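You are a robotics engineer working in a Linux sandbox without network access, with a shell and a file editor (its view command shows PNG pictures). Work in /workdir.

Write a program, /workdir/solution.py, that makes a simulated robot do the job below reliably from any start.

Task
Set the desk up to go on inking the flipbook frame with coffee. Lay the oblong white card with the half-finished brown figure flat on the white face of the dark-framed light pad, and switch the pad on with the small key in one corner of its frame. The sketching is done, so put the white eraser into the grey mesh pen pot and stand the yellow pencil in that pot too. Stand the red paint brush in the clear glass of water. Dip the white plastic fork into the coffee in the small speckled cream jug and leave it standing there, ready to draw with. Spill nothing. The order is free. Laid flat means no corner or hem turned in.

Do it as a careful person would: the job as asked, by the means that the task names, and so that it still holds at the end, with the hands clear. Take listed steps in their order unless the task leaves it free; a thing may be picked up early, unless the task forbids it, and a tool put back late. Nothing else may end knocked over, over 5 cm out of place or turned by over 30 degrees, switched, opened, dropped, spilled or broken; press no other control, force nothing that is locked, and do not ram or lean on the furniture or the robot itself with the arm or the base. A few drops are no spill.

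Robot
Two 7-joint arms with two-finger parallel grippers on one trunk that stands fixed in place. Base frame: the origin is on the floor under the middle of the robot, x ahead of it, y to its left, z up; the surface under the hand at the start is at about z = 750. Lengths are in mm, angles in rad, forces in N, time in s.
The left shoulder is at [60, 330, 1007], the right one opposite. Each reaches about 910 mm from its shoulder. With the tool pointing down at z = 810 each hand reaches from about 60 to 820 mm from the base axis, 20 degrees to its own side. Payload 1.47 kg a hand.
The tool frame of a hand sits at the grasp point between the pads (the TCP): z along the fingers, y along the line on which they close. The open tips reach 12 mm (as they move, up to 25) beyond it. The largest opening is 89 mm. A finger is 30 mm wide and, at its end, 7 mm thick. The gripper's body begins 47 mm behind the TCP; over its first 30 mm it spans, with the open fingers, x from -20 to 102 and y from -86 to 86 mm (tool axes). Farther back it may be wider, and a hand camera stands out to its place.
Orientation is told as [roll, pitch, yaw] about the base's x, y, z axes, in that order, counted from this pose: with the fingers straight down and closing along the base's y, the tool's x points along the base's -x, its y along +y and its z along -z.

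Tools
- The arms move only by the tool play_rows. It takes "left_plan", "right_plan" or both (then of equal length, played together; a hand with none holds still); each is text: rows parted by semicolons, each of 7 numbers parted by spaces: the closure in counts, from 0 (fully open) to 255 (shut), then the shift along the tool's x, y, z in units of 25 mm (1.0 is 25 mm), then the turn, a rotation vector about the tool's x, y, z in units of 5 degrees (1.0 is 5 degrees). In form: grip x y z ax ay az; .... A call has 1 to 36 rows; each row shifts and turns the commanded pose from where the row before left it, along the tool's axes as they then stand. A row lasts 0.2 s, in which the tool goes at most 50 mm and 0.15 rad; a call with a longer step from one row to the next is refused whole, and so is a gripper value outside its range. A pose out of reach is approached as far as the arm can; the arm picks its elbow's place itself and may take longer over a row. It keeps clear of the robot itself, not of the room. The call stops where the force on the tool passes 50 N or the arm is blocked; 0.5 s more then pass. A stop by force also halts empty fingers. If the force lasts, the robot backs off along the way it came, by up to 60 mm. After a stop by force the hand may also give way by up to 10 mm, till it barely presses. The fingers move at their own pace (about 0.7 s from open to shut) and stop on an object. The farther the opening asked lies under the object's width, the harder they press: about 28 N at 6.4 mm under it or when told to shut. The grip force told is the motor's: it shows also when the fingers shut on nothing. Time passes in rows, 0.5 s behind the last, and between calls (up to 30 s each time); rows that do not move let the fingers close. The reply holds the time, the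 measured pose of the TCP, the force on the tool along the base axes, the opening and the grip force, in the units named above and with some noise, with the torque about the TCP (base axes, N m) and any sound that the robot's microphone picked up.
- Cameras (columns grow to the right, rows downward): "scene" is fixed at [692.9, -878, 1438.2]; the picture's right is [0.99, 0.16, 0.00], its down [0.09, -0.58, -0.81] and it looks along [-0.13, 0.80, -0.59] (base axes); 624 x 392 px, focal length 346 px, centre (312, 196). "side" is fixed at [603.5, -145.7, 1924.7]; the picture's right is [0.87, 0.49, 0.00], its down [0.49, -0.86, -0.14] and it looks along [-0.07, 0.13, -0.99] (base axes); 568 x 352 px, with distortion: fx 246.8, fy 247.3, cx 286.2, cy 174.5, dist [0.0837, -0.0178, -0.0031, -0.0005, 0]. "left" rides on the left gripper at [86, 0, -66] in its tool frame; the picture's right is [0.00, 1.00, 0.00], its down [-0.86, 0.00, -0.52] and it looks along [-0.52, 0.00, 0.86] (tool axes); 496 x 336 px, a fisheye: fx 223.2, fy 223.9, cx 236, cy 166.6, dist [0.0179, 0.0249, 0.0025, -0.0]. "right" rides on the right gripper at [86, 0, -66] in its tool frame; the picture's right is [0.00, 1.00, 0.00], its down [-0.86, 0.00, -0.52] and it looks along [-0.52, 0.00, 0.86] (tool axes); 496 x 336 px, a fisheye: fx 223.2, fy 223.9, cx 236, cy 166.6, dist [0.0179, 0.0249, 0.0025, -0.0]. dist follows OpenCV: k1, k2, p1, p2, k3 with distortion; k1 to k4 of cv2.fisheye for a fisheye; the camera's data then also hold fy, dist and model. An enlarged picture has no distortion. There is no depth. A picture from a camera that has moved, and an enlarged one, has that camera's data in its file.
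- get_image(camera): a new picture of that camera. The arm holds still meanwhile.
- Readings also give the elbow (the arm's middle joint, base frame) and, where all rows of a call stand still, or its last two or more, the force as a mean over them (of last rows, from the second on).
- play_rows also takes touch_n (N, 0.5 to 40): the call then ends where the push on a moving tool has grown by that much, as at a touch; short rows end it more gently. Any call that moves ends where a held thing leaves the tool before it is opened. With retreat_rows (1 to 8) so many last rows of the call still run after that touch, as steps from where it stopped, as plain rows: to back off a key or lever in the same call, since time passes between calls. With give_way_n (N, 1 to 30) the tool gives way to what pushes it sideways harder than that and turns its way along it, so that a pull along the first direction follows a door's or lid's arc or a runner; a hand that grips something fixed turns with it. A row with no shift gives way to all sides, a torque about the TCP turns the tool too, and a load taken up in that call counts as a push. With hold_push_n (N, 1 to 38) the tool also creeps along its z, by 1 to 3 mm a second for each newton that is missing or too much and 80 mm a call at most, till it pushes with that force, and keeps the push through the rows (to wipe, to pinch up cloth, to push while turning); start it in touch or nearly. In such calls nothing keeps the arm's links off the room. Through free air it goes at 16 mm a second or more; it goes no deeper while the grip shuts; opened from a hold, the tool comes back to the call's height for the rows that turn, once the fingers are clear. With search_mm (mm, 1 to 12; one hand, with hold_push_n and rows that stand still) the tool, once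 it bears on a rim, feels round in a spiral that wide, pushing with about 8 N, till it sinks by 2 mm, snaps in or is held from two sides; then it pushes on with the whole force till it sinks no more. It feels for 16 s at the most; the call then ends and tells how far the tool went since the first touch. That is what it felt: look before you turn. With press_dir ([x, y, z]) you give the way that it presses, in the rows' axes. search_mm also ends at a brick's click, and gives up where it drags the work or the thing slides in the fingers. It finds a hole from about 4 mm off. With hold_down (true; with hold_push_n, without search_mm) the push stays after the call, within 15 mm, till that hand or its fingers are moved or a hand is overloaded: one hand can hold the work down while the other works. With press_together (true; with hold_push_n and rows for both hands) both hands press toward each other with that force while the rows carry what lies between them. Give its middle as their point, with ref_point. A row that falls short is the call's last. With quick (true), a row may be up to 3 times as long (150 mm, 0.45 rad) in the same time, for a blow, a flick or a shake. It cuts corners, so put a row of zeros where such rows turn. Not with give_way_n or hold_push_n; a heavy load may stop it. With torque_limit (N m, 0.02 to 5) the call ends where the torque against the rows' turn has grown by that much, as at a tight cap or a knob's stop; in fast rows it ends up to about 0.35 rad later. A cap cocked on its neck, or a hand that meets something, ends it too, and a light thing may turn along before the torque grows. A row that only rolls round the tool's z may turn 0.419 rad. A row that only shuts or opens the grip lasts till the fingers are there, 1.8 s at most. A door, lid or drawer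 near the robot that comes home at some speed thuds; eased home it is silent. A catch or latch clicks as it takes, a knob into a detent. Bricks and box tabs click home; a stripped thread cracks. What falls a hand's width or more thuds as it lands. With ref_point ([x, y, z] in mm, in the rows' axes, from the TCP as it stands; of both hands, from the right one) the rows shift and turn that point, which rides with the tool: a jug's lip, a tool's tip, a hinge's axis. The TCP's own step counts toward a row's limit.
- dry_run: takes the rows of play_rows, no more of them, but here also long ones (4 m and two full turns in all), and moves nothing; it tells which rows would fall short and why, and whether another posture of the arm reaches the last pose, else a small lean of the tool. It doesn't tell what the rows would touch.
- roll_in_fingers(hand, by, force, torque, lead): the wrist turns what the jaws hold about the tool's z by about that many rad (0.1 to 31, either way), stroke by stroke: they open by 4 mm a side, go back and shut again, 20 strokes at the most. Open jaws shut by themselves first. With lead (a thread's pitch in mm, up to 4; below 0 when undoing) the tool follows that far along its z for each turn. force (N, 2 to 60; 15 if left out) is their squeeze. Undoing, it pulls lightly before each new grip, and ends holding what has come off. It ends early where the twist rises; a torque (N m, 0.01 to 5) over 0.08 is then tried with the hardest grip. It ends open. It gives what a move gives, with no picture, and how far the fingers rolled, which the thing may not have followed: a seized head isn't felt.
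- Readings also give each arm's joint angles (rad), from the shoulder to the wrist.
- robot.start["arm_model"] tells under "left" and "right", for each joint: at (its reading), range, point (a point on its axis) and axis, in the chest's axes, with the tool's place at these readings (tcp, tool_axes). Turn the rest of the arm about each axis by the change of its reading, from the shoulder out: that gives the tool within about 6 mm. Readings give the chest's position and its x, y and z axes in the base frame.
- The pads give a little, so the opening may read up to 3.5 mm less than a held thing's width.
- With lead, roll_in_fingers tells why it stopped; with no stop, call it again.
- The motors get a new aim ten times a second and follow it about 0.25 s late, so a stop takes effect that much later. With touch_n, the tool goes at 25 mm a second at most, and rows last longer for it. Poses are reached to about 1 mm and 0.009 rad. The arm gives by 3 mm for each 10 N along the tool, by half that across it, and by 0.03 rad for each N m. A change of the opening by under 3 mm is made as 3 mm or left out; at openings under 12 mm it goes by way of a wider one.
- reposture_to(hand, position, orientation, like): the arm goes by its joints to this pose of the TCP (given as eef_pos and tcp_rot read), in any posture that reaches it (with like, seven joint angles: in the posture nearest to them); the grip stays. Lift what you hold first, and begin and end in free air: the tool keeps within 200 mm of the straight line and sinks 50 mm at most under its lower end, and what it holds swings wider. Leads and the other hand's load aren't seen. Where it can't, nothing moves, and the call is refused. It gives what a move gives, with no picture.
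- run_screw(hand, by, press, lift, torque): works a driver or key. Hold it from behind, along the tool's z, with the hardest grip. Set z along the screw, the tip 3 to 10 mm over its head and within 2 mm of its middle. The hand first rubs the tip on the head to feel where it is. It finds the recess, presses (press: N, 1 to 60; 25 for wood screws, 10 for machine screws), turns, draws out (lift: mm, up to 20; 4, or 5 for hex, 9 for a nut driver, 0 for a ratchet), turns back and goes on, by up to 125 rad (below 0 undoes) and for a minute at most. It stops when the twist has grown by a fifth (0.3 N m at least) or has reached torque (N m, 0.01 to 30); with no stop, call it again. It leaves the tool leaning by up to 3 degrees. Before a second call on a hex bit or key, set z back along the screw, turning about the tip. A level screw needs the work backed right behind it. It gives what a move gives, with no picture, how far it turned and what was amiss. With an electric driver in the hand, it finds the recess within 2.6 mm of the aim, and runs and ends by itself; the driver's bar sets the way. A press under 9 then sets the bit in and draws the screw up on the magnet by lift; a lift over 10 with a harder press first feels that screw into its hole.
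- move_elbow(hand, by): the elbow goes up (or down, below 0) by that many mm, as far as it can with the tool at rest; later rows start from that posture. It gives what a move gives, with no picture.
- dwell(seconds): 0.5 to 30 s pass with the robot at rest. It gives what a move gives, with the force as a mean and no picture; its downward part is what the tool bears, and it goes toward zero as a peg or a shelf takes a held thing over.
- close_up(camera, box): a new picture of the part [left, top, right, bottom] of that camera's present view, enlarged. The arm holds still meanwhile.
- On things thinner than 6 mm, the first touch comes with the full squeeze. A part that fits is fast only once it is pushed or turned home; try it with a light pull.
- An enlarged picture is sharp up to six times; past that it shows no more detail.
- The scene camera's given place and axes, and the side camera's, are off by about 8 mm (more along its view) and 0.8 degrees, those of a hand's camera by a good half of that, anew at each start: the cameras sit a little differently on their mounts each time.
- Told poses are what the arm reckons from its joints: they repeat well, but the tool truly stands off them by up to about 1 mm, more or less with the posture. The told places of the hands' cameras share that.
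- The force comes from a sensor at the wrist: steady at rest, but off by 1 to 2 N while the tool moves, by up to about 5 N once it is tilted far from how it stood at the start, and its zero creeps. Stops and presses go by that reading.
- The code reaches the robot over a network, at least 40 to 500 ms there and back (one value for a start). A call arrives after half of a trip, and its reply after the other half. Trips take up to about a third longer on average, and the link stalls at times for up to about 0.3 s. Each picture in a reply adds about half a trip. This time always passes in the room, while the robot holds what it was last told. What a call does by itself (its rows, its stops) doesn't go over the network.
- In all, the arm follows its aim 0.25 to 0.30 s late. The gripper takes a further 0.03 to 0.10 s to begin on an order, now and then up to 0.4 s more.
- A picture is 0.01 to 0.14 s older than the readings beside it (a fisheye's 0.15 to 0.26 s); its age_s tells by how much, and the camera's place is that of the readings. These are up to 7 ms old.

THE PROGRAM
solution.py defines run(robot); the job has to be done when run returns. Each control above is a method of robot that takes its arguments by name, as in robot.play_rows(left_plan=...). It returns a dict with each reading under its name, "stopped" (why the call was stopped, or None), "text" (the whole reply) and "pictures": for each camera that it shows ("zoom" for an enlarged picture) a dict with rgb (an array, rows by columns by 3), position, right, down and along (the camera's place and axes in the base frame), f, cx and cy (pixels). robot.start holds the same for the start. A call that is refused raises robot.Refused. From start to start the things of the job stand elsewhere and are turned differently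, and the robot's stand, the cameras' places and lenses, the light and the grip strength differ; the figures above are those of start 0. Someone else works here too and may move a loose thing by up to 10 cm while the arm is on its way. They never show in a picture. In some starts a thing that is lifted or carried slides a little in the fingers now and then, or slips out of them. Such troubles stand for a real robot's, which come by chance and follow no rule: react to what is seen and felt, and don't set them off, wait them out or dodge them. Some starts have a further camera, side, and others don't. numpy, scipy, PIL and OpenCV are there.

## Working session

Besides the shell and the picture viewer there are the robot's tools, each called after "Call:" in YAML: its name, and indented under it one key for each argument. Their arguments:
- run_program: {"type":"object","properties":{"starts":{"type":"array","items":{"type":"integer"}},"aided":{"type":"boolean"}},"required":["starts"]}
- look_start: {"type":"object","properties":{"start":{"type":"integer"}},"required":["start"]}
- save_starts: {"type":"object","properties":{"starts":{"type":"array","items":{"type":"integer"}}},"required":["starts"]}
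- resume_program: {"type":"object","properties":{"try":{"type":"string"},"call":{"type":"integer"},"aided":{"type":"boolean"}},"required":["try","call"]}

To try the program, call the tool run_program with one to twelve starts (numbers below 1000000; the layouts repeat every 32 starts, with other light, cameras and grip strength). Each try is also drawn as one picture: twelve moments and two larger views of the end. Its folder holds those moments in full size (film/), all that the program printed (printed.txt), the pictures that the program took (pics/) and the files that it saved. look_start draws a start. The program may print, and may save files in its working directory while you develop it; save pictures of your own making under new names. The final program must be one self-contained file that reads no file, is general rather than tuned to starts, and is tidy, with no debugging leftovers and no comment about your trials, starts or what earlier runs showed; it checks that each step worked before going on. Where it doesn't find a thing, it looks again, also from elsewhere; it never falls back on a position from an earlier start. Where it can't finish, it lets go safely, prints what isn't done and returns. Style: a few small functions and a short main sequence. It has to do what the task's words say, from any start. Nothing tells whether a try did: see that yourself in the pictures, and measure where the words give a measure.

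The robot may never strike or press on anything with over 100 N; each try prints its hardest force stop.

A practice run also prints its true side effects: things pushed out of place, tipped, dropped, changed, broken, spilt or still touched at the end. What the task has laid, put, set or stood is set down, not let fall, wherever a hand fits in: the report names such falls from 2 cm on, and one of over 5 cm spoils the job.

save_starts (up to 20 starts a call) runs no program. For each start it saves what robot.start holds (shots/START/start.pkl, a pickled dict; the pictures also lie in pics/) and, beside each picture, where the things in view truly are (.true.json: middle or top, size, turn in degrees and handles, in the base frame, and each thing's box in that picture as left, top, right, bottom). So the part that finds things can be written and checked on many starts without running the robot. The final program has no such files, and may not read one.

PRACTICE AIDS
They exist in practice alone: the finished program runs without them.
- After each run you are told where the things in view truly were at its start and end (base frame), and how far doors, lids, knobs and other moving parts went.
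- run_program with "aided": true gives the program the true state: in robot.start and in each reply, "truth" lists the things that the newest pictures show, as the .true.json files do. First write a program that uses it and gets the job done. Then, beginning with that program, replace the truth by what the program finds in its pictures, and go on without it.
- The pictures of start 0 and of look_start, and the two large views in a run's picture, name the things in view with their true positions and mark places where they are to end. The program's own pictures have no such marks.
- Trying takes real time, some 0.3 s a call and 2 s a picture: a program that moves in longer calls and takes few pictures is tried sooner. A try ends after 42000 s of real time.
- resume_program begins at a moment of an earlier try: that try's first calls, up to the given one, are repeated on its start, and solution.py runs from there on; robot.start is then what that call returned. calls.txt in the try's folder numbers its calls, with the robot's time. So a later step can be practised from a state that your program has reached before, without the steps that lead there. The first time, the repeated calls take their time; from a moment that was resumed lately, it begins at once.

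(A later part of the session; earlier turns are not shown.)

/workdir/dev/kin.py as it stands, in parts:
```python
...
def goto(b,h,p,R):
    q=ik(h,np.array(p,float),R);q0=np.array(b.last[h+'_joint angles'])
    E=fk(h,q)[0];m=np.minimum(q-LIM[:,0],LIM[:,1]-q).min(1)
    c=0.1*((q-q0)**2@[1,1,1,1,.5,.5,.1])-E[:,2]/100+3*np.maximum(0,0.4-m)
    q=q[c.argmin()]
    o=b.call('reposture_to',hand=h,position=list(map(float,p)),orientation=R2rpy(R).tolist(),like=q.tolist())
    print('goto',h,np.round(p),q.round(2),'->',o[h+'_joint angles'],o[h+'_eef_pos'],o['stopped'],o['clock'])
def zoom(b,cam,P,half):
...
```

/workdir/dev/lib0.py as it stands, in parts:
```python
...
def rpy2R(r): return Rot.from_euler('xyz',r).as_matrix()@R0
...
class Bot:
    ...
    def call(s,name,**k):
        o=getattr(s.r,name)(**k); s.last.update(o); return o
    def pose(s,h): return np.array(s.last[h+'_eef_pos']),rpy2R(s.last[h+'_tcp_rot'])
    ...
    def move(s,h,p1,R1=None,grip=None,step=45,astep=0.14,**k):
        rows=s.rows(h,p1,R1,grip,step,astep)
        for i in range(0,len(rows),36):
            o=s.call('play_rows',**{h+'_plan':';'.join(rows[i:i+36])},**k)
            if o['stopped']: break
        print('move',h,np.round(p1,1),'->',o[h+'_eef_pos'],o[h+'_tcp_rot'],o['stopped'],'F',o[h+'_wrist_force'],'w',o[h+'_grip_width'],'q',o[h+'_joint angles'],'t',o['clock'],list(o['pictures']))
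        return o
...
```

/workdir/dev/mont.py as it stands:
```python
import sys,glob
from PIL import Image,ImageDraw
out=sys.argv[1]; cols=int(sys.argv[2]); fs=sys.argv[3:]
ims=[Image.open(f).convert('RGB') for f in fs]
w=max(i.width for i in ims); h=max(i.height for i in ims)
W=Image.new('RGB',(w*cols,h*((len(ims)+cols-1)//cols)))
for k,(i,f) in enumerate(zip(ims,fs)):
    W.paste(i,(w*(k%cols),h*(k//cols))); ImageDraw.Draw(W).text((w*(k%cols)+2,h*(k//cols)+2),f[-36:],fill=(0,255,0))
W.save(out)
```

Call:
run_program:
  starts: [1]
  aided: true

```text
start 1: the program ran to its end; ended at 76 s after 54 calls; force stops 0; side effects: none; picture: runs/004_start1/film.png
truly, at the start (base frame, mm): half-inked card middle [660.0, -20.0, 750.0], its own corners [[612.0, 56.0, 750.0], [612.0, -96.0, 750.0], [708.0, -96.0, 750.0], [708.0, 56.0, 750.0]], 100% lying open; light pad face top [725.0, 220.0, 759.0], turned -90.0 degrees; eraser middle [449.0, 130.0, 755.0], turned -168.0 degrees; pen pot middle [437.0, 309.0, 799.0], turned 127.0 degrees; pencil middle [486.0, -38.0, 754.0], turned 140.0 degrees; paint brush middle [751.0, -455.0, 753.0], turned -82.0 degrees; rinsing glass middle [609.0, -430.0, 796.0], turned -177.0 degrees; stained plastic fork middle [437.0, -206.0, 756.0], turned -143.0 degrees; small coffee jug middle [677.0, -260.0, 790.0], turned 108.0 degrees
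truly, at the end (base frame, mm): half-inked card middle [561.0, -20.0, 750.0], its own corners [[513.0, 57.0, 750.0], [512.0, -96.0, 750.0], [608.0, -96.0, 750.0], [610.0, 56.0, 750.0]], 100% lying open; light pad face top [725.0, 220.0, 759.0], turned -90.0 degrees; eraser middle [449.0, 130.0, 755.0], turned -168.0 degrees; pen pot middle [437.0, 309.0, 799.0], turned 127.0 degrees; pencil middle [464.0, -34.0, 754.0], turned 133.0 degrees; paint brush middle [751.0, -455.0, 753.0], turned -82.0 degrees; rinsing glass middle [609.0, -430.0, 796.0], turned -177.0 degrees; stained plastic fork middle [437.0, -206.0, 756.0], turned -143.0 degrees; small coffee jug middle [677.0, -260.0, 790.0], turned 108.0 degrees; light pad middle [725.0, 220.0, 754.0], turned -90.0 degrees; pencil sketch card middle [922.0, -25.0, 750.0], its own corners [[876.0, 53.0, 750.0], [871.0, -99.0, 750.0], [968.0, -103.0, 750.0], [973.0, 49.0, 750.0]], 100% lying open; blank card middle [915.0, 170.0, 750.0], its own corners [[871.0, 249.0, 750.0], [863.0, 96.0, 750.0], [959.0, 91.0, 750.0], [967.0, 244.0, 750.0]], 100% lying open; blank card middle [918.0, 168.0, 751.0], its own corners [[869.0, 244.0, 751.0], [870.0, 91.0, 751.0], [967.0, 92.0, 751.0], [966.0, 245.0, 751.0]], 100% lying open; blank card middle [921.0, 166.0, 751.0], its own corners [[868.0, 239.0, 751.0], [878.0, 87.0, 751.0], [974.0, 93.0, 751.0], [964.0, 245.0, 751.0]], 100% lying open; pencil sketch card middle [936.0, -192.0, 750.0], its own corners [[884.0, -118.0, 750.0], [892.0, -271.0, 750.0], [988.0, -266.0, 750.0], [980.0, -113.0, 750.0]], 100% lying open
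8] [-0.697, -0.005, 0.002] None F [1.1, -0.5, -0.7] w 0.0 q [-0.742, 0.831, 1.061, 2.241, -0.033, 0.318, -3.007] t 62.0 []
move left [520  80 755] -> [519.9, 79.4, 771.7] [-0.697, -0.003, 0.002] stopped in row 12 (left hand): the force on the tool changed by as much as was asked; the commanded pose now lies on the row's line, as far along as the tool got F [0.9, -0.6, 0.2] w 0.0 q [-0.796, 0.976, 1.075, 2.222, -0.387, 0.321, -2.768] t 65.0 []
TOUCH [-0.7, 0, 0] [-0.695, -0.005, 0.002] [519.9, 79.4, 771.7] [1.1, -0.5, -0.7] [1.1, -0.6, -0.1] [0.05, 0.11, -0.14]
move left [520  80 800] -> [520.0, 80.6, 800.5] [-0.695, -0.005, 0.002] None F [1.1, -0.1, -0.5] w 0.0 q [-0.852, 0.934, 1.152, 2.236, -0.368, 0.372, -2.747] t 67.1 []
move left [660 -20 800] -> [659.4, -21.6, 800.1] [-0.005, 0.007, -0.005] None F [0.1, -0.8, 0.2] w 61.1 q [0.229, 1.098, 0.611, 0.965, -0.565, 1.225, -2.395] t 68.9 []
move left [660 -20 778] -> [660.0, -18.3, 777.5] [0.002, -0.005, 0.005] None F [0.3, -0.5, 0.3] w 60.8 q [0.225, 1.114, 0.595, 1.004, -0.583, 1.169, -2.37] t 69.9 []
move left [660 -20 760] -> [660.6, -19.5, 772.1] [0.002, -0.005, 0.005] stopped in row 6 (left hand): the force on the tool changed by as much as was asked; the commanded pose now lies on the row's line, as far along as the tool got F [0.4, -0.1, 1.1] w 61.1 q [0.229, 1.124, 0.59, 0.997, -0.583, 1.162, -2.37] t 71.6 []
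move left [560.  -20.  772.1] -> [562.2, -19.1, 771.8] [0.0, -0.004, 0.0] None F [1.4, -0.5, 4.3] w 61.1 q [0.105, 0.836, 0.644, 1.58, -0.593, 0.927, -2.187] t 74.5 []
clock: 74.5
left_eef_pos: [562.2, -19.1, 771.8]
left_tcp_rot: [0.0, -0.004, 0.0]
left_wrist_force: [1.4, -0.5, 4.3]
left_torque: [0.06, 0.04, -0.01]
left_grip_width: 61.1
left_gripper_force: 0.5
left_joint angles: [0.105, 0.836, 0.644, 1.58, -0.593, 0.927, -2.187]
left_elbow: [300.9, 273.0, 1172.0]
right_eef_pos: [334.9, -202.9, 1165.4]
right_tcp_rot: [0.0, -0.002, 0.004]
right_wrist_force: [-0.3, -0.1, 0.6]
right_torque: [0.0, -0.03, 0.0]
right_grip_width: 89.0
right_gripper_force: 0.1
right_joint angles: [1.171, -0.616, -0.445, 1.943, -0.258, 1.761, -2.396]
right_elbow: [29.8, -458.9, 1272.8]
left joints allow a turn about the tool's z of: [1.047, -6.109]
chest position: [-0.1, -0.1, 1006.8]
chest axes: [[1.0, 0.0, 0.0001], [0.0, 1.0, 0.0], [-0.0001, 0.0, 1.0]]
move left [560 -20 900] -> [558.5, -19.0, 896.1] [-0.002, 0.007, -0.002] None F [-0.1, 0.5, -0.4] w 61.1 q [0.058, 0.66, 0.745, 1.499, -0.464, 1.169, -2.262] t 75.9 []
```

```bash
cd /workdir; grep TOUCH runs/004_start1/printed.txt; grep ^move runs/004_start1/printed.txt | sed -e 's/stopped in row.*tool got/STOP/' -e 's/.*-> //' | cut -c1-170 | sed -n '1p;16,40p'; cut -d' ' -f1-4 runs/004_start1/calls.txt | tail -5
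```

```text
TOUCH 0 89.0 [520.4, 80.1, 762.3] [0.3, 0.2, 0.5]
TOUCH 64 66.9 [520.3, 79.9, 769.4] [0.1, 0.0, 0.3]
TOUCH 128 44.2 [519.4, 79.8, 774.0] [0.6, -0.2, 0.2]
TOUCH 190 22.7 [520.0, 80.0, 775.4] [0.2, 0.1, 0.4]
TOUCH 255 0.0 [520.0, 80.2, 774.5] [0.4, 0.0, 0.2]
TOUCH [0, -0.3, 0] [0.002, -0.295, 0.001] [519.8, 80.0, 777.8] [0.0, -0.1, 0.0] [0.3, -0.1, 0.3] [0.01, 0.05, 0.0]
TOUCH [0, 0.3, 0] [-0.002, 0.297, 0.0] [519.3, 80.0, 777.7] [0.2, 0.4, 0.0] [0.4, 0.3, 0.3] [-0.04, 0.06, 0.01]
TOUCH [0, 0.7, 0] [-0.002, 0.704, -0.003] [519.8, 80.7, 778.4] [0.3, 0.2, 0.3] [0.5, 0.1, 0.5] [-0.03, 0.0, 0.02]
TOUCH [0.3, 0, 0] [0.3, 0.0, 0.0] [519.2, 80.7, 774.8] [0.1, -0.3, 0.1] [0.0, -0.4, 0.7] [0.02, 0.0, 0.01]
TOUCH [-0.7, 0, 0] [-0.695, -0.005, 0.002] [519.9, 79.4, 771.7] [1.1, -0.5, -0.7] [1.1, -0.6, -0.1] [0.05, 0.11, -0.14]
[520.4, 80.7, 790.5] [0.002, 0.002, 0.0] None F [0.2, -0.2, 0.0] w 89.0 q [0.641, 0.433, -0.15, 2.019, 0.098, 0.698, -2.714] t 2.4 []
[520.1, 80.2, 774.5] [-0.002, -0.003, 0.0] STOP F [0.6, -0.1, 0.3] w 0.0 q [0.639, 0.464, -0.147, 2.028, 0.108, 0.653, -2.719] t 30.2 []
[519.6, 81.0, 799.6] [-0.002, -0.003, 0.0] None F [0.2, 0.1, -0.1] w 0.0 q [0.639, 0.41, -0.148, 2.025, 0.091, 0.709, -2.709] t 32.1 []
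[520.4, 79.8, 800.9] [0.0, -0.296, 0.003] None F [0.5, -0.4, 0.1] w 0.0 q [0.822, 0.332, -0.3, 2.262, -0.19, 0.314, -2.416] t 33.4 []
[519.9, 79.6, 785.1] [0.002, -0.295, 0.001] None F [0.0, -0.1, 0.0] w 0.0 q [0.813, 0.372, -0.291, 2.264, -0.188, 0.276, -2.41] t 34.2 []
[519.8, 79.9, 777.8] [0.002, -0.295, 0.001] STOP F [0.3, -0.4, 0.2] w 0.0 q [0.808, 0.389, -0.286, 2.264, -0.188, 0.257, -2.407] t 36.4 []
[520.3, 79.4, 800.3] [0.0, -0.295, 0.001] None F [0.3, -0.7, -0.1] w 0.0 q [0.808, 0.332, -0.286, 2.262, -0.199, 0.314, -2.409] t 38.3 []
[520.4, 80.3, 800.1] [-0.002, 0.298, -0.002] None F [0.5, 0.1, 0.4] w 0.0 q [0.489, 0.585, -0.051, 1.7, 0.171, 1.134, -2.794] t 40.1 []
[519.5, 80.0, 785.7] [-0.002, 0.297, 0.0] None F [0.2, 0.4, 0.0] w 0.0 q [0.485, 0.607, -0.045, 1.709, 0.173, 1.103, -2.796] t 41.0 []
[519.3, 80.0, 777.7] [0.0, 0.299, 0.0] STOP F [0.4, 0.1, 0.5] w 0.0 q [0.483, 0.621, -0.042, 1.71, 0.173, 1.086, -2.798] t 43.0 []
[519.7, 79.4, 799.5] [0.0, 0.297, 0.0] None F [0.1, 0.5, -0.3] w 0.0 q [0.48, 0.585, -0.038, 1.702, 0.164, 1.131, -2.787] t 45.0 []
[520.6, 79.9, 800.3] [-0.003, 0.704, -0.003] None F [0.4, 0.2, -0.1] w 0.0 q [0.367, 0.963, 0.023, 1.108, 0.23, 1.73, -2.801] t 46.3 []
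[520.0, 80.9, 787.0] [-0.002, 0.704, -0.003] None F [0.3, 0.2, 0.3] w 0.0 q [0.365, 0.979, 0.024, 1.117, 0.227, 1.705, -2.806] t 47.3 []
[519.8, 80.7, 778.4] [-0.002, 0.704, -0.003] STOP F [0.2, 0.2, 0.8] w 0.0 q [0.363, 0.993, 0.026, 1.119, 0.225, 1.691, -2.808] t 49.5 []
[519.5, 79.9, 799.9] [-0.002, 0.704, -0.003] None F [0.1, 0.0, 0.5] w 0.0 q [0.36, 0.96, 0.033, 1.117, 0.223, 1.724, -2.796] t 51.6 []
[521.2, 79.7, 800.7] [0.298, -0.002, 0.001] None F [0.0, -0.2, 0.3] w 0.0 q [0.7, 0.518, -0.126, 1.831, -0.227, 0.974, -2.41] t 53.4 []
[519.1, 80.0, 784.9] [0.3, 0.002, 0.0] None F [0.1, -0.3, 0.1] w 0.0 q [0.696, 0.545, -0.122, 1.843, -0.23, 0.941, -2.402] t 54.3 []
[519.3, 80.7, 774.7] [0.3, 0.0, 0.0] STOP F [0.1, -0.4, 0.7] w 0.0 q [0.724, 0.564, -0.154, 1.847, -0.211, 0.915, -2.41] t 56.7 []
[519.6, 79.6, 799.6] [0.3, 0.0, 0.0] None F [0.0, 0.0, 0.5] w 0.0 q [0.723, 0.518, -0.148, 1.838, -0.213, 0.969, -2.419] t 58.7 []
[520.8, 81.0, 800.4] [-0.695, -0.005, 0.002] None F [1.2, -0.3, -0.6] w 0.0 q [-0.752, 0.777, 1.082, 2.246, 0.056, 0.346, -3.056] t 61.2 []
[520.2, 78.6, 786.8] [-0.697, -0.005, 0.002] None F [1.1, -0.5, -0.7] w 0.0 q [-0.742, 0.831, 1.061, 2.241, -0.033, 0.318, -3.007] t 62.0 []
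[519.9, 79.4, 771.7] [-0.697, -0.003, 0.002] STOP F [0.9, -0.6, 0.2] w 0.0 q [-0.796, 0.976, 1.075, 2.222, -0.387, 0.321, -2.768] t 65.0 []
[520.0, 80.6, 800.5] [-0.695, -0.005, 0.002] None F [1.1, -0.1, -0.5] w 0.0 q [-0.852, 0.934, 1.152, 2.236, -0.368, 0.372, -2.747] t 67.1 []
[659.4, -21.6, 800.1] [-0.005, 0.007, -0.005] None F [0.1, -0.8, 0.2] w 61.1 q [0.229, 1.098, 0.611, 0.965, -0.565, 1.225, -2.395] t 68.9 []
[660.0, -18.3, 777.5] [0.002, -0.005, 0.005] None F [0.3, -0.5, 0.3] w 60.8 q [0.225, 1.114, 0.595, 1.004, -0.583, 1.169, -2.37] t 69.9 []
[660.6, -19.5, 772.1] [0.002, -0.005, 0.005] STOP F [0.4, -0.1, 1.1] w 61.1 q [0.229, 1.124, 0.59, 0.997, -0.583, 1.162, -2.37] t 71.6 []
50 71.6 s play_rows
51 74.5 s play_rows
52 74.6 s close_up
53 75.9 s play_rows
54 76.0 s get_image
```

```bash
cd /workdir; cat dev/lib0.py dev/kin.py > solution.py; cat >> solution.py <<'E'
def frame(z,x):
    z=np.array(z,float);z/=np.linalg.norm(z);x=np.array(x,float);x-=z*(x@z);x/=np.linalg.norm(x);return np.stack([x,np.cross(z,x),z],1)
def card(b):
    print('CARD',[t for t in b.last['truth'] if t['name']=='half-inked card'])
def run(robot):
    b=Bot(robot)
    D=rpy2R([0,-0.2,0])
    goto(b,'right',[430,-330,830],frame([0,.5,-.85],[0,-1,0]))
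    b.move('left',[710,-20,900],D,grip=80)
    b.move('left',[710,-20,785],D)
    b.move('left',[710,-20,760],D,step=1.5,touch_n=2)
    p=b.pose('left')[0]
    o=b.move('left',[380+48-32,-20,p[2]],D,step=12,hold_push_n=4)
    b.move('left',[396,-20,900],D)
    zoom(b,'right',[380,-20,790],70);card(b)
    e=np.radians(45);z=np.array([np.cos(e),0,-np.sin(e)]);n=np.array([np.sin(e),0,np.cos(e)])
    R=frame(z,[0,1,0]);w=34
    b.move('left',[396,-20,900],D,grip=158)
    E=np.array([348,-20,750.]);P=E+n*w/2-z*5
    goto(b,'left',P+[-30,0,100],R)
    b.move('left',P+[-30,0,0],R,step=20)
    b.move('left',P,R,step=10)
    zoom(b,'right',[380,-20,790],70);card(b)
    for a in (10,20,30,36):
        a=np.radians(a);Q=P+96*np.array([1-np.cos(a),0,np.sin(a)]);b.move('left',Q,R,step=8)
        if a>0.3: zoom(b,'right',[380,-20,790],70);card(b)
    b.move('left',Q,R,grip=255);b.move('left',Q,R,grip=255)
    zoom(b,'right',[380,-20,790],70);card(b)
    b.move('left',Q+[0,0,60],R,step=10)
    zoom(b,'right',[380,-20,830],70);card(b)
    b.call('get_image',camera='left')
E
```

```text
(no output)
```

Call:
run_program:
  starts: [4]
  aided: true

```text
start 4: the program ran to its end; ended at 43 s after 25 calls; force stops 0; side effects: card is still touched; picture: runs/005_start4/film.png
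truly, at the start (base frame, mm): half-inked card middle [710.0, -20.0, 750.0], its own corners [[662.0, 56.0, 750.0], [662.0, -96.0, 750.0], [758.0, -96.0, 750.0], [758.0, 56.0, 750.0]], 100% lying open; light pad face top [775.0, 220.0, 759.0], turned -90.0 degrees; eraser middle [647.0, -128.0, 755.0], turned -150.0 degrees; pen pot middle [558.0, 458.0, 799.0], turned -1.0 degrees; pencil middle [443.0, 176.0, 754.0], turned -127.0 degrees; paint brush middle [709.0, -280.0, 753.0], turned 178.0 degrees; rinsing glass middle [560.0, -558.0, 796.0], turned -148.0 degrees; stained plastic fork middle [442.0, -247.0, 756.0], turned 151.0 degrees; small coffee jug middle [811.0, 16.0, 790.0], turned 79.0 degrees
truly, at the end (base frame, mm): half-inked card middle [416.0, -19.0, 837.0], its own corners [[383.0, 57.0, 873.0], [384.0, -96.0, 873.0], [448.0, -95.0, 801.0], [447.0, 57.0, 800.0]], 73% lying open; light pad face top [775.0, 220.0, 759.0], turned -90.0 degrees; eraser middle [647.0, -128.0, 755.0], turned -150.0 degrees; pen pot middle [558.0, 458.0, 799.0], turned -1.0 degrees; pencil middle [443.0, 176.0, 754.0], turned -127.0 degrees; paint brush middle [709.0, -280.0, 753.0], turned 178.0 degrees; rinsing glass middle [560.0, -558.0, 796.0], turned -148.0 degrees; stained plastic fork middle [442.0, -247.0, 756.0], turned 151.0 degrees; small coffee jug middle [811.0, 16.0, 790.0], turned 79.0 degrees; paper napkin middle [720.0, -650.0, 750.0], its own corners [[643.0, -600.0, 750.0], [670.0, -727.0, 750.0], [797.0, -700.0, 751.0], [770.0, -573.0, 751.0]], 100% lying open
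0.3, 0.2] w 33.8 q [1.592, 0.26, -0.55, 2.438, -1.48, 0.545, -2.288] t 32.2 []
CARD [{'name': 'half-inked card', 'centre': [405.0, -20.0, 764.0], 'corners': [[452.0, -96.0, 750.0], [451.0, 57.0, 750.0], [358.0, 56.0, 778.0], [359.0, -96.0, 777.0]], 'top_z': 779.0, 'own_corners': [[358.0, 56.0, 778.0], [359.0, -96.0, 777.0], [452.0, -96.0, 750.0], [451.0, 57.0, 750.0]], 'lies_open': 1.0}]
move left [369.3 -20.  813.6] -> [368.9, -20.0, 814.2] [0.789, 0.0, -1.572] None F [1.9, 0.4, -0.1] w 33.8 q [1.581, 0.216, -0.553, 2.438, -1.445, 0.562, -2.356] t 34.3 []
CARD [{'name': 'half-inked card', 'centre': [409.0, -20.0, 771.0], 'corners': [[453.0, -96.0, 750.0], [452.0, 57.0, 750.0], [366.0, 56.0, 793.0], [366.0, -96.0, 792.0]], 'top_z': 794.0, 'own_corners': [[366.0, 56.0, 793.0], [366.0, -96.0, 792.0], [453.0, -96.0, 750.0], [452.0, 57.0, 750.0]], 'lies_open': 1.0}]
move left [374.8 -20.  822. ] -> [375.4, -19.7, 820.8] [0.779, 0.005, -1.571] None F [1.5, 0.2, 0.1] w 33.8 q [1.566, 0.201, -0.557, 2.431, -1.415, 0.555, -2.412] t 36.2 []
CARD [{'name': 'half-inked card', 'centre': [414.0, -19.0, 775.0], 'corners': [[455.0, -96.0, 750.0], [456.0, 57.0, 750.0], [373.0, 57.0, 799.0], [372.0, -96.0, 799.0]], 'top_z': 800.0, 'own_corners': [[373.0, 57.0, 799.0], [372.0, -96.0, 799.0], [455.0, -96.0, 750.0], [456.0, 57.0, 750.0]], 'lies_open': 0.94}]
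move left [374.8 -20.  822. ] -> [374.3, -20.3, 822.2] [0.782, -0.004, -1.571] None F [1.4, 0.2, 0.0] w 1.4 q [1.569, 0.194, -0.557, 2.436, -1.426, 0.557, -2.398] t 38.3 []
move left [374.8 -20.  822. ] -> [375.1, -19.8, 822.0] [0.791, 0.0, -1.573] None F [1.6, 0.3, 0.0] w 1.4 q [1.571, 0.197, -0.555, 2.435, -1.435, 0.564, -2.391] t 39.4 []
CARD [{'name': 'half-inked card', 'centre': [421.0, -20.0, 781.0], 'corners': [[458.0, -96.0, 750.0], [458.0, 57.0, 750.0], [384.0, 57.0, 812.0], [384.0, -96.0, 812.0]], 'top_z': 813.0, 'own_corners': [[384.0, 57.0, 812.0], [384.0, -96.0, 812.0], [458.0, -96.0, 750.0], [458.0, 57.0, 750.0]], 'lies_open': 0.8}]
move left [374.8 -20.  882. ] -> [374.0, -20.0, 881.9] [0.789, 0.0, -1.564] None F [1.6, 0.0, -0.1] w 1.4 q [1.571, 0.005, -0.527, 2.452, -1.295, 0.691, -2.602] t 42.1 []
CARD [{'name': 'half-inked card', 'centre': [416.0, -19.0, 837.0], 'corners': [[448.0, -95.0, 801.0], [447.0, 57.0, 800.0], [383.0, 57.0, 873.0], [384.0, -96.0, 873.0]], 'top_z': 873.0, 'own_corners': [[383.0, 57.0, 873.0], [384.0, -96.0, 873.0], [448.0, -95.0, 801.0], [447.0, 57.0, 800.0]], 'lies_open': 0.73}]
```

```bash
cd /workdir; grep -E "^goto|^CARD" runs/005_start4/printed.txt | cut -c1-200 | head -4; python3 dev/mont.py view/a.png 3 $(ls runs/005_start4/pics/*zoom.png | sed -n '2p;3p;5,7p') $(ls runs/005_start4/pics/*left.png | sed -n '$p')
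```

```text
goto right [ 430 -330  830] [ 0.63  0.04 -0.89  2.48  0.7   0.92  0.8 ] -> [0.489, 0.035, -0.744, 2.482, 0.703, 0.92, 0.796] [429.8, -330.1, 829.5] None 4.5
CARD [{'name': 'half-inked card', 'centre': [398.0, -19.0, 750.0], 'corners': [[446.0, -96.0, 750.0], [446.0, 57.0, 750.0], [350.0, 57.0, 750.0], [350.0, -96.0, 750.0]], 'top_z': 750.0, 'own_corners':
goto left [326. -20. 866.] [ 2.23 -0.03 -1.06  2.52 -1.29  0.77 -2.5 ] -> [1.677, -0.019, -0.513, 2.519, -1.285, 0.749, -2.505] [326.2, -20.5, 865.2] None 25.2
CARD [{'name': 'half-inked card', 'centre': [398.0, -19.0, 750.0], 'corners': [[446.0, -96.0, 750.0], [446.0, 57.0, 750.0], [350.0, 57.0, 750.0], [350.0, -96.0, 750.0]], 'top_z': 750.0, 'own_corners':
```

View /workdir/view/a.png

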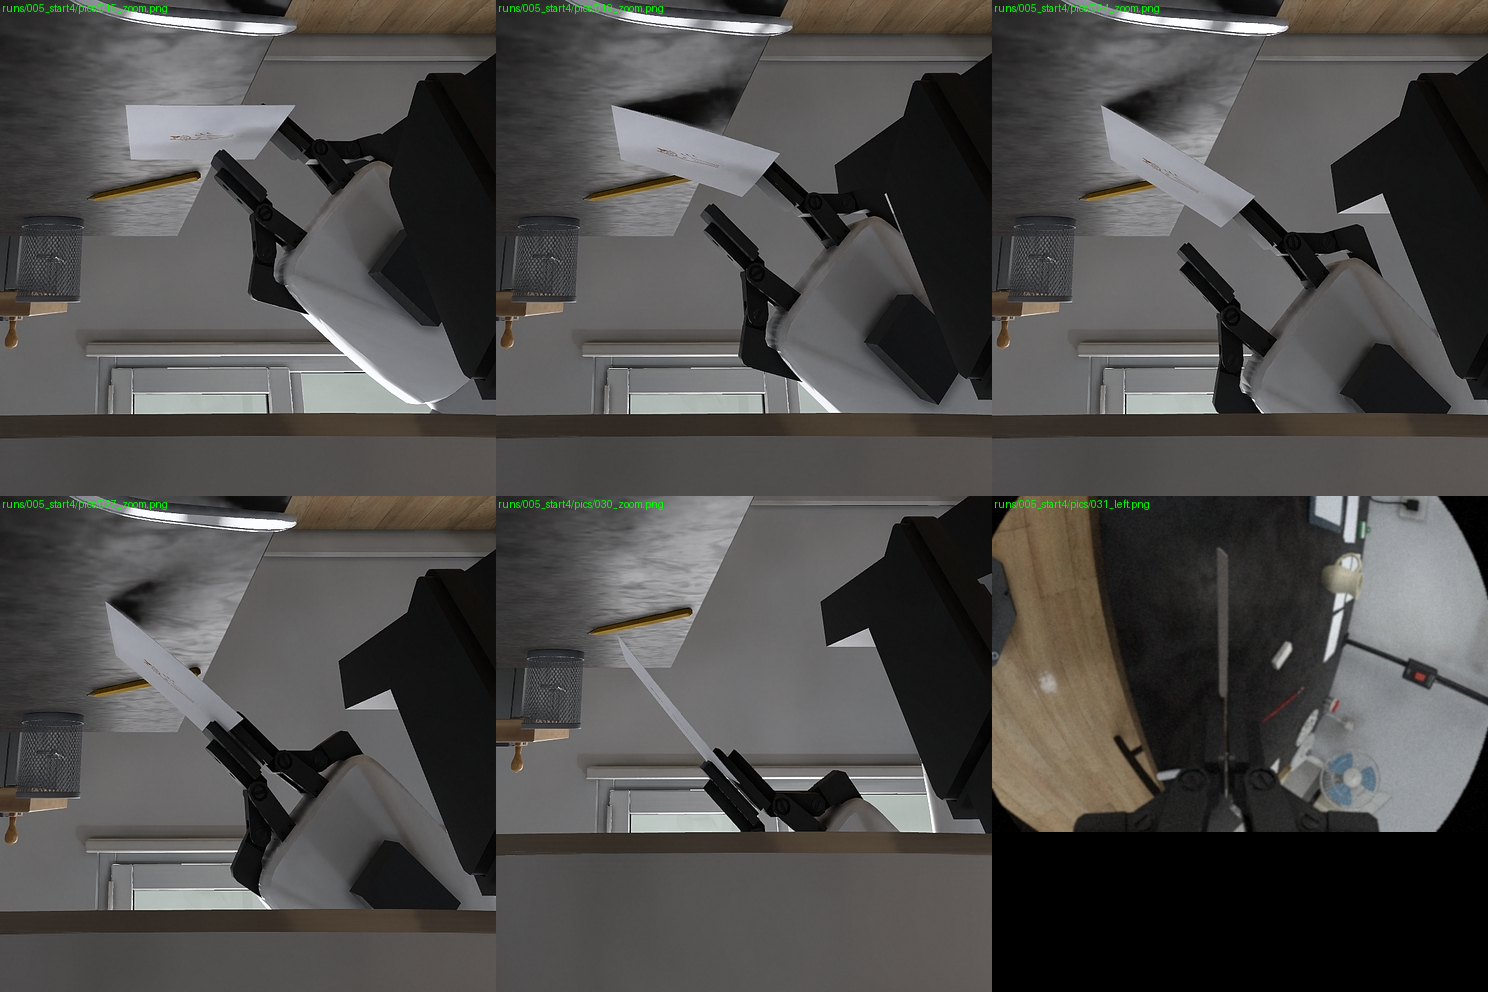

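```bash
cd /workdir; cat >> dev/kin.py <<'E'
def frame(z,x):
    z=np.array(z,float);z/=np.linalg.norm(z);x=np.array(x,float);x-=z*(x@z);x/=np.linalg.norm(x);return np.stack([x,np.cross(z,x),z],1)
def card(b):
    print('CARD',[t['own_corners'] for t in b.last['truth'] if t['name']=='half-inked card'])
E
cat dev/lib0.py dev/kin.py > solution.py; cat >> solution.py <<'E'
def run(robot):
    b=Bot(robot);b.grip['left']=255
    robot.start.setdefault('pictures',{})
    e=np.radians(45);z=np.array([np.cos(e),0,-np.sin(e)]);n=np.array([np.sin(e),0,np.cos(e)])
    R=frame(z,[0,1,0]);w=34
    far=np.array([775+48,220,759.])
    b.move('left',far-108*z+[0,0,70],R,step=25)
    b.move('left',far-108*z+[0,0,3],R,step=10)
    zoom(b,'scene',[750,220,790],25);card(b)
    def at(a):
        a=np.radians(a);return far+96*np.array([-np.cos(a),0,np.sin(a)])-12*z+n*w/2
    b.move('left',at(35),R,grip=158)
    for a in (25,15,8):
        b.move('left',at(a),R,step=6)
    zoom(b,'scene',[750,220,790],25);card(b)
    b.move('left',at(8)+[-45,0,0],R,step=5)
    zoom(b,'scene',[750,220,790],25);card(b)
    b.move('left',at(8)+[-45,0,150],R,grip=255)
    K=np.array([853,117,759.]);t=np.radians(32);u=np.array([.966,-.259,0]);z=u*np.sin(t)+[0,0,-np.cos(t)]
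    R=frame(z,[-u[1],u[0],0])
    goto(b,'left',K-25*z+[-60,0,150],R)
    zoom(b,'left',[800,200,759],70);b.call('get_image',camera='left')
    b.move('left',K-25*z+[0,0,15],R)
    zoom(b,'left',K,40)
    o=b.move('left',K-25*z+[0,0,-5],R,step=1,touch_n=8);print(o['text'])
    zoom(b,'left',K,40)
    o=b.move('left',K-25*z+[-60,0,150],R);print(o['text'])
    zoom(b,'left',[800,200,759],70);b.call('get_image',camera='left')
    D=rpy2R([0,0,-1.2])
    b.move('left',[558,458,950],D,grip=190)
    b.move('left',[558,458,850],D)
    o=b.move('left',[558,458,770],D,step=2,touch_n=2)
    zoom(b,'scene',[558,458,830],18)
    b.move('left',[558,458,950],D)
E
tail -2 runs/005_start4/calls.txt
```

```text
24 42.4 s close_up
25 43.0 s get_image
```

Call:
resume_program:
  try: "runs/005_start4"
  call: 25
  aided: true

```text
start 4: the program ran to its end; ended at 95 s after 27 calls; force stops 0; side effects: none; picture: runs/006_start4/film.png
truly, at the start (base frame, mm): half-inked card middle [710.0, -20.0, 750.0], its own corners [[662.0, 56.0, 750.0], [662.0, -96.0, 750.0], [758.0, -96.0, 750.0], [758.0, 56.0, 750.0]], 100% lying open; light pad face top [775.0, 220.0, 759.0], turned -90.0 degrees; eraser middle [647.0, -128.0, 755.0], turned -150.0 degrees; pen pot middle [558.0, 458.0, 799.0], turned -1.0 degrees; pencil middle [443.0, 176.0, 754.0], turned -127.0 degrees; paint brush middle [709.0, -280.0, 753.0], turned 178.0 degrees; rinsing glass middle [560.0, -558.0, 796.0], turned -148.0 degrees; stained plastic fork middle [442.0, -247.0, 756.0], turned 151.0 degrees; small coffee jug middle [811.0, 16.0, 790.0], turned 79.0 degrees
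truly, at the end (base frame, mm): half-inked card middle [788.0, 221.0, 759.0], its own corners [[740.0, 297.0, 759.0], [740.0, 144.0, 759.0], [836.0, 145.0, 759.0], [836.0, 297.0, 759.0]], 100% lying open; light pad face top [775.0, 220.0, 759.0], turned -90.0 degrees; light pad power key middle [853.0, 117.0, 759.0], slid to -0.0 (shut 0.0, open 2.0); eraser middle [647.0, -128.0, 755.0], turned -150.0 degrees; pen pot middle [559.0, 458.0, 799.0], turned -1.0 degrees; pencil middle [443.0, 176.0, 754.0], turned -127.0 degrees; paint brush middle [709.0, -280.0, 753.0], turned 178.0 degrees; rinsing glass middle [560.0, -558.0, 796.0], turned -148.0 degrees; stained plastic fork middle [442.0, -247.0, 756.0], turned 151.0 degrees; small coffee jug middle [811.0, 16.0, 790.0], turned 79.0 degrees; light pad middle [775.0, 220.0, 754.0], turned -90.0 degrees; camera power dial middle [922.0, 528.0, 1165.0], turned to 0.0 degrees (shut 0.0, open 60.0); paper napkin middle [720.0, -650.0, 750.0], its own corners [[643.0, -600.0, 750.0], [670.0, -727.0, 750.0], [797.0, -700.0, 751.0], [770.0, -573.0, 751.0]], 100% lying open; camera carriage middle [958.0, 499.0, 1131.0], slid to -0.1 (shut -160.0, open 40.0); frame camera middle [950.0, 500.0, 993.0], turned -90.0 degrees
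truly, parts that move: green clip tab turns from 0 (shut) to 32 (open) degrees: -0 at the start, -0 to -0 on the way, -0 at the end; lens flap turns from 0 (shut) to 150 (open) degrees: 0 at the start, 0 to 0 on the way, 0 at the end; light pad power key slides from 0 (shut) to 2 (open) mm: -0 at the start, -0 to 1.1 on the way, -0 at the end; camera power dial turns from 0 (shut) to 60 (open) degrees: 0 at the start, 0 to 0 on the way, 0 at the end; camera carriage slides from -160 (shut) to 40 (open) mm: -0.1 at the start, -0.1 to -0.1 on the way, -0.1 at the end
9, 781.3]
left_tcp_rot: [0.564, 0.0, -1.832]
left_wrist_force: [-2.1, 1.6, 6.6]
left_torque: [-0.01, 0.05, -0.04]
left_grip_width: 0.0
left_gripper_force: 16.8
left_joint angles: [0.325, 1.138, -0.101, 1.047, 0.176, 0.4, 1.475]
left_elbow: [335.0, 242.9, 1082.1]
right_eef_pos: [430.1, -330.2, 829.8]
right_tcp_rot: [-0.003, -0.536, 1.576]
right_wrist_force: [1.1, 0.2, -1.6]
right_torque: [0.1, 0.14, 0.1]
right_grip_width: 88.9
right_gripper_force: 0.0
right_joint angles: [0.489, 0.035, -0.742, 2.48, 0.703, 0.92, 0.794]
right_elbow: [120.1, -337.9, 1298.0]
left joints allow a turn about the tool's z of: [5.061, -1.92]
chest position: [-0.3, -0.0, 1007.0]
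chest axes: [[1.0, 0.0, 0.0002], [0.0, 1.0, 0.0], [-0.0002, 0.0, 1.0]]
heard: click
move left [780.2 120.4 930.2] -> [780.4, 119.2, 923.9] [0.55, 0.001, -1.833] None F [0.6, 0.0, -0.1] w 0.0 q [0.389, 0.674, -0.133, 1.44, 0.122, 0.483, 1.525] t 81.3 []
clock: 81.3
left_eef_pos: [780.4, 119.2, 923.9]
left_tcp_rot: [0.55, 0.001, -1.833]
left_wrist_force: [0.6, 0.0, -0.1]
left_torque: [0.01, 0.06, -0.03]
left_grip_width: 0.0
left_gripper_force: 17.1
left_joint angles: [0.389, 0.674, -0.133, 1.44, 0.122, 0.483, 1.525]
left_elbow: [269.0, 251.9, 1203.0]
right_eef_pos: [430.2, -330.2, 829.8]
right_tcp_rot: [-0.003, -0.536, 1.576]
right_wrist_force: [1.0, 0.1, -1.6]
right_torque: [0.11, 0.12, 0.09]
right_grip_width: 88.9
right_gripper_force: 0.1
right_joint angles: [0.487, 0.035, -0.742, 2.48, 0.703, 0.92, 0.794]
right_elbow: [120.1, -337.9, 1298.0]
left joints allow a turn about the tool's z of: [5.236, -1.92]
chest position: [-0.1, -0.0, 1007.0]
chest axes: [[1.0, 0.0, 0.0], [0.0, 1.0, 0.0], [0.0, 0.0, 1.0]]
move left [558 458 950] -> [556.9, 457.8, 951.4] [0.002, -0.003, -1.197] None F [-0.2, 0.0, 0.2] w 22.7 q [0.147, 0.171, -0.426, 1.897, 0.084, 1.089, 1.63] t 85.2 []
move left [558 458 850] -> [558.7, 457.5, 849.6] [-0.004, 0.007, -1.199] None F [-0.2, 0.3, 0.1] w 22.7 q [0.127, 0.319, -0.4, 2.019, 0.155, 0.838, 1.585] t 87.5 []
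move left [558 458 770] -> [558.9, 457.8, 822.7] [-0.004, 0.007, -1.199] stopped in row 16 (left hand): the force on the tool changed by as much as was asked; the commanded pose now lies on the row's line, as far along as the tool got F [-0.7, 0.2, 0.8] w 22.7 q [0.117, 0.37, -0.384, 2.037, 0.185, 0.773, 1.566] t 91.6 []
move left [558 458 950] -> [556.1, 459.8, 949.2] [0.002, -0.002, -1.199] None F [-0.3, -0.2, 0.0] w 22.7 q [0.141, 0.171, -0.424, 1.902, 0.08, 1.082, 1.63] t 94.4 []
```

```bash
cd /workdir; grep -E "^CARD" runs/006_start4/printed.txt | cut -c1-200 | head -4; ls runs/006_start4/pics/*.png | tr '\n' ' '; python3 dev/mont.py view/a.png 3 $(ls runs/006_start4/pics/*zoom.png | tail -8 | sed -n '2p;4,8p')
```

```text
CARD [[[756.0, 296.0, 828.0], [756.0, 144.0, 829.0], [823.0, 144.0, 759.0], [823.0, 296.0, 759.0]]]
CARD [[[740.0, 297.0, 759.0], [740.0, 144.0, 759.0], [837.0, 145.0, 759.0], [836.0, 297.0, 759.0]]]
CARD [[[740.0, 297.0, 759.0], [740.0, 144.0, 759.0], [837.0, 145.0, 759.0], [836.0, 297.0, 759.0]]]
runs/006_start4/pics/032_left.png runs/006_start4/pics/036_scene.png runs/006_start4/pics/037_zoom.png runs/006_start4/pics/043_zoom.png runs/006_start4/pics/045_zoom.png runs/006_start4/pics/050_zoom.png runs/006_start4/pics/051_left.png runs/006_start4/pics/053_zoom.png runs/006_start4/pics/056_zoom.png runs/006_start4/pics/058_zoom.png runs/006_start4/pics/059_left.png runs/006_start4/pics/065_zoom.png 
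```

View /workdir/view/a.png

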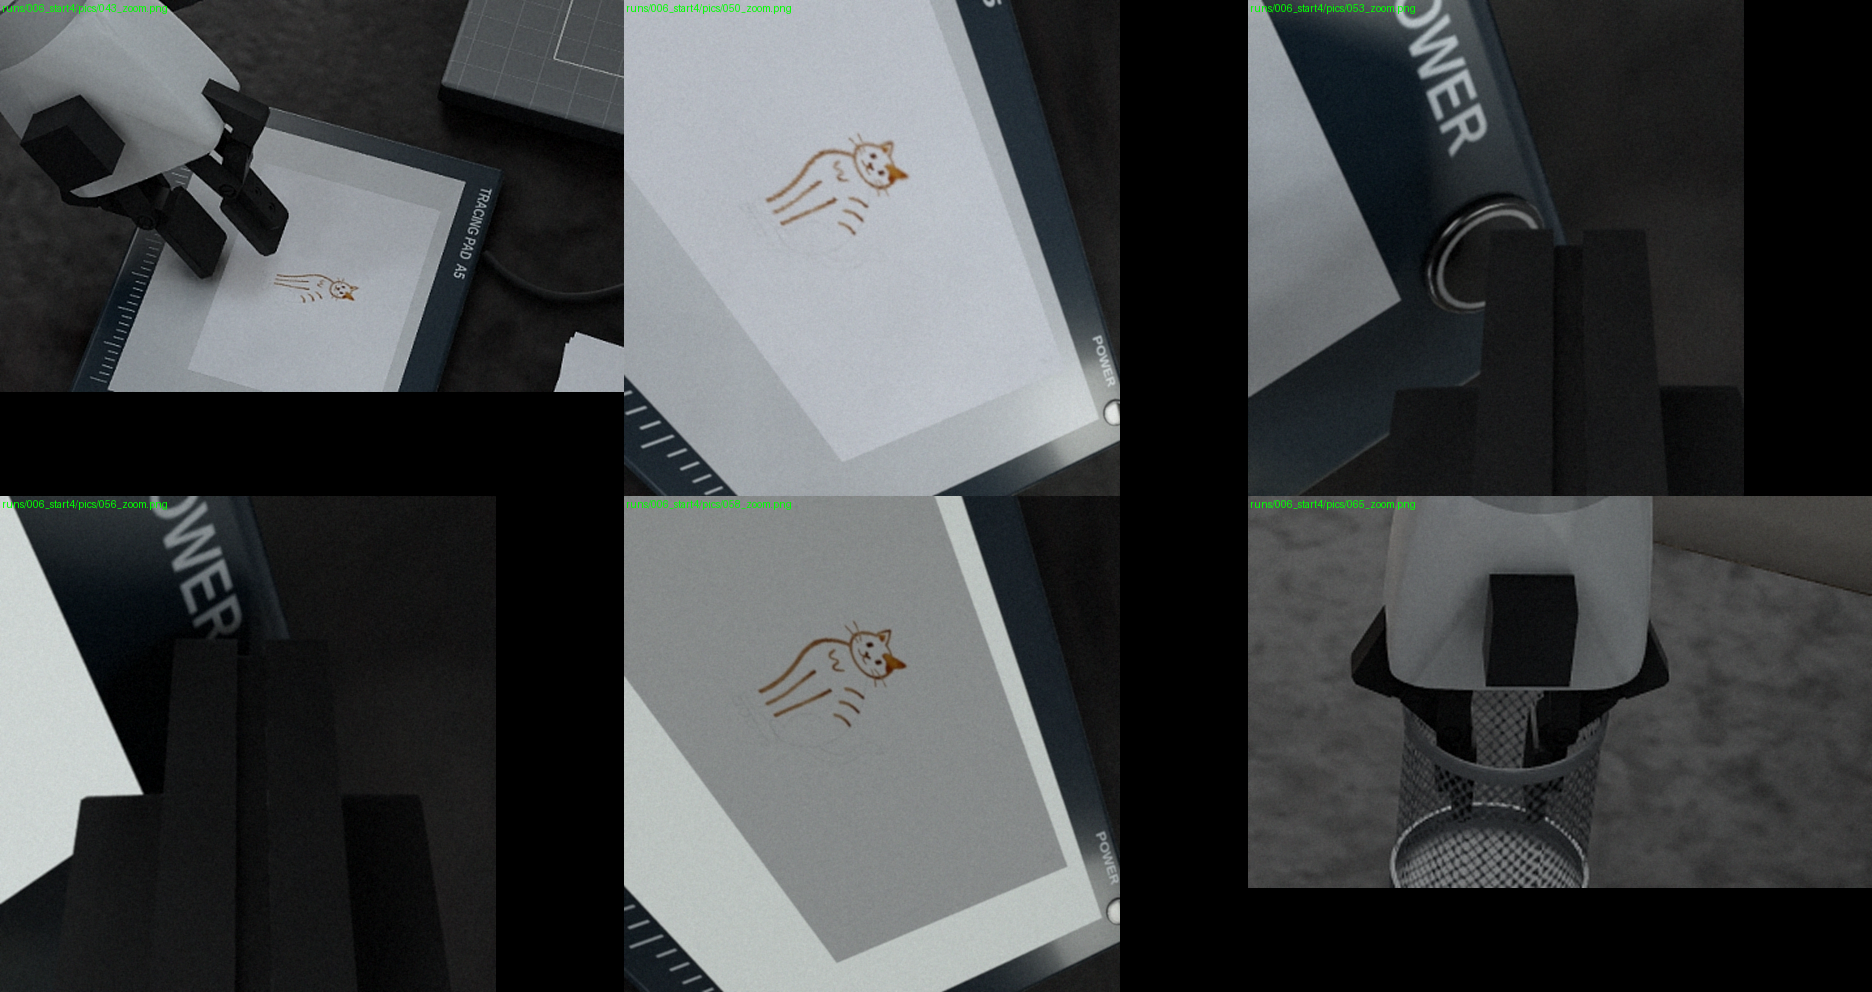

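```bash
cd /workdir; cat dev/lib0.py dev/kin.py > solution.py; cat >> solution.py <<'E'
def run(robot):
    b=Bot(robot);b.grip['left']=80
    robot.start.setdefault('pictures',{})
    e=np.radians(36);z=np.array([np.cos(e),0,-np.sin(e)]);n=np.array([np.sin(e),0,np.cos(e)])
    R=frame(z,[0,1,0]);w=22
    b.move('left',[396,-20,900],None,grip=192)
    E=np.array([350,-20,750.]);P=E+n*w/2-z*(25-13)
    goto(b,'left',P+[-30,0,100],R)
    b.move('left',P+[-22,0,0],R,step=20)
    b.move('left',P,R,step=10)
    zoom(b,'right',[380,-20,790],70);card(b)
    Q=P+[0,0,8]
    b.move('left',Q,R,grip=255,step=3);b.move('left',Q,R,grip=255)
    zoom(b,'right',[380,-20,790],70);card(b)
    b.move('left',Q+[15,0,100],R,step=10)
    zoom(b,'right',[380,-20,830],70);card(b)
    far=np.array([775+48,220,759.])
    b.move('left',far-108*z+[0,0,70],R,step=25)
    b.move('left',far-108*z+[0,0,3],R,step=10)
    zoom(b,'scene',[750,220,790],25);card(b)
    P=far+[-82,0,10]-25*z
    b.move('left',P,R,step=6)
    zoom(b,'scene',[750,220,790],25);card(b)
    b.move('left',P+n*7,R,grip=215,step=3)
    zoom(b,'scene',[750,220,790],25);card(b)
    b.move('left',P+n*7+[-35,0,-3],R,step=5)
    zoom(b,'scene',[750,220,790],25);card(b)
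    b.move('left',[620,30,850],R)
    for g in (255,192):
      for e in (32,27,20):
        e=np.radians(e);R=frame([np.cos(e),0,-np.sin(e)],[0,1,0])
        b.move('left',[560,30,805],R,grip=g)
        o=b.move('left',[560,30,755],R,step=2,touch_n=3);print('TOUCH y',g,np.degrees(e),o['left_eef_pos'],o['left_tcp_rot'])
    b.move('left',[620,30,900],R)
    for e in (35,27,22,17):
        e=np.radians(e);R=frame([np.cos(e),0,-np.sin(e)],[0,0,1])
        if e>0.6: goto(b,'left',[600,30,880],R)
        b.move('left',[560,30,805],R)
        o=b.move('left',[560,30,755],R,step=2,touch_n=3);print('TOUCH x',np.degrees(e),o['left_eef_pos'],o['left_tcp_rot'])
    b.move('left',[600,30,900],R)
    goto(b,'left',[450,0,850],rpy2R([0,0,0.02]))
    zoom(b,'right',[450,0,940],110)
    goto(b,'left',[450,0,850],rpy2R([0,0,-1.57]))
    zoom(b,'right',[450,0,940],110)
E
cat runs/005_start4/calls.txt | head -9
```

```text
1 4.5 s reposture_to
2 8.0 s play_rows
3 9.6 s play_rows
4 12.5 s play_rows
5 18.8 s play_rows
6 21.2 s play_rows
7 21.5 s close_up
8 22.8 s play_rows
9 25.2 s reposture_to
```

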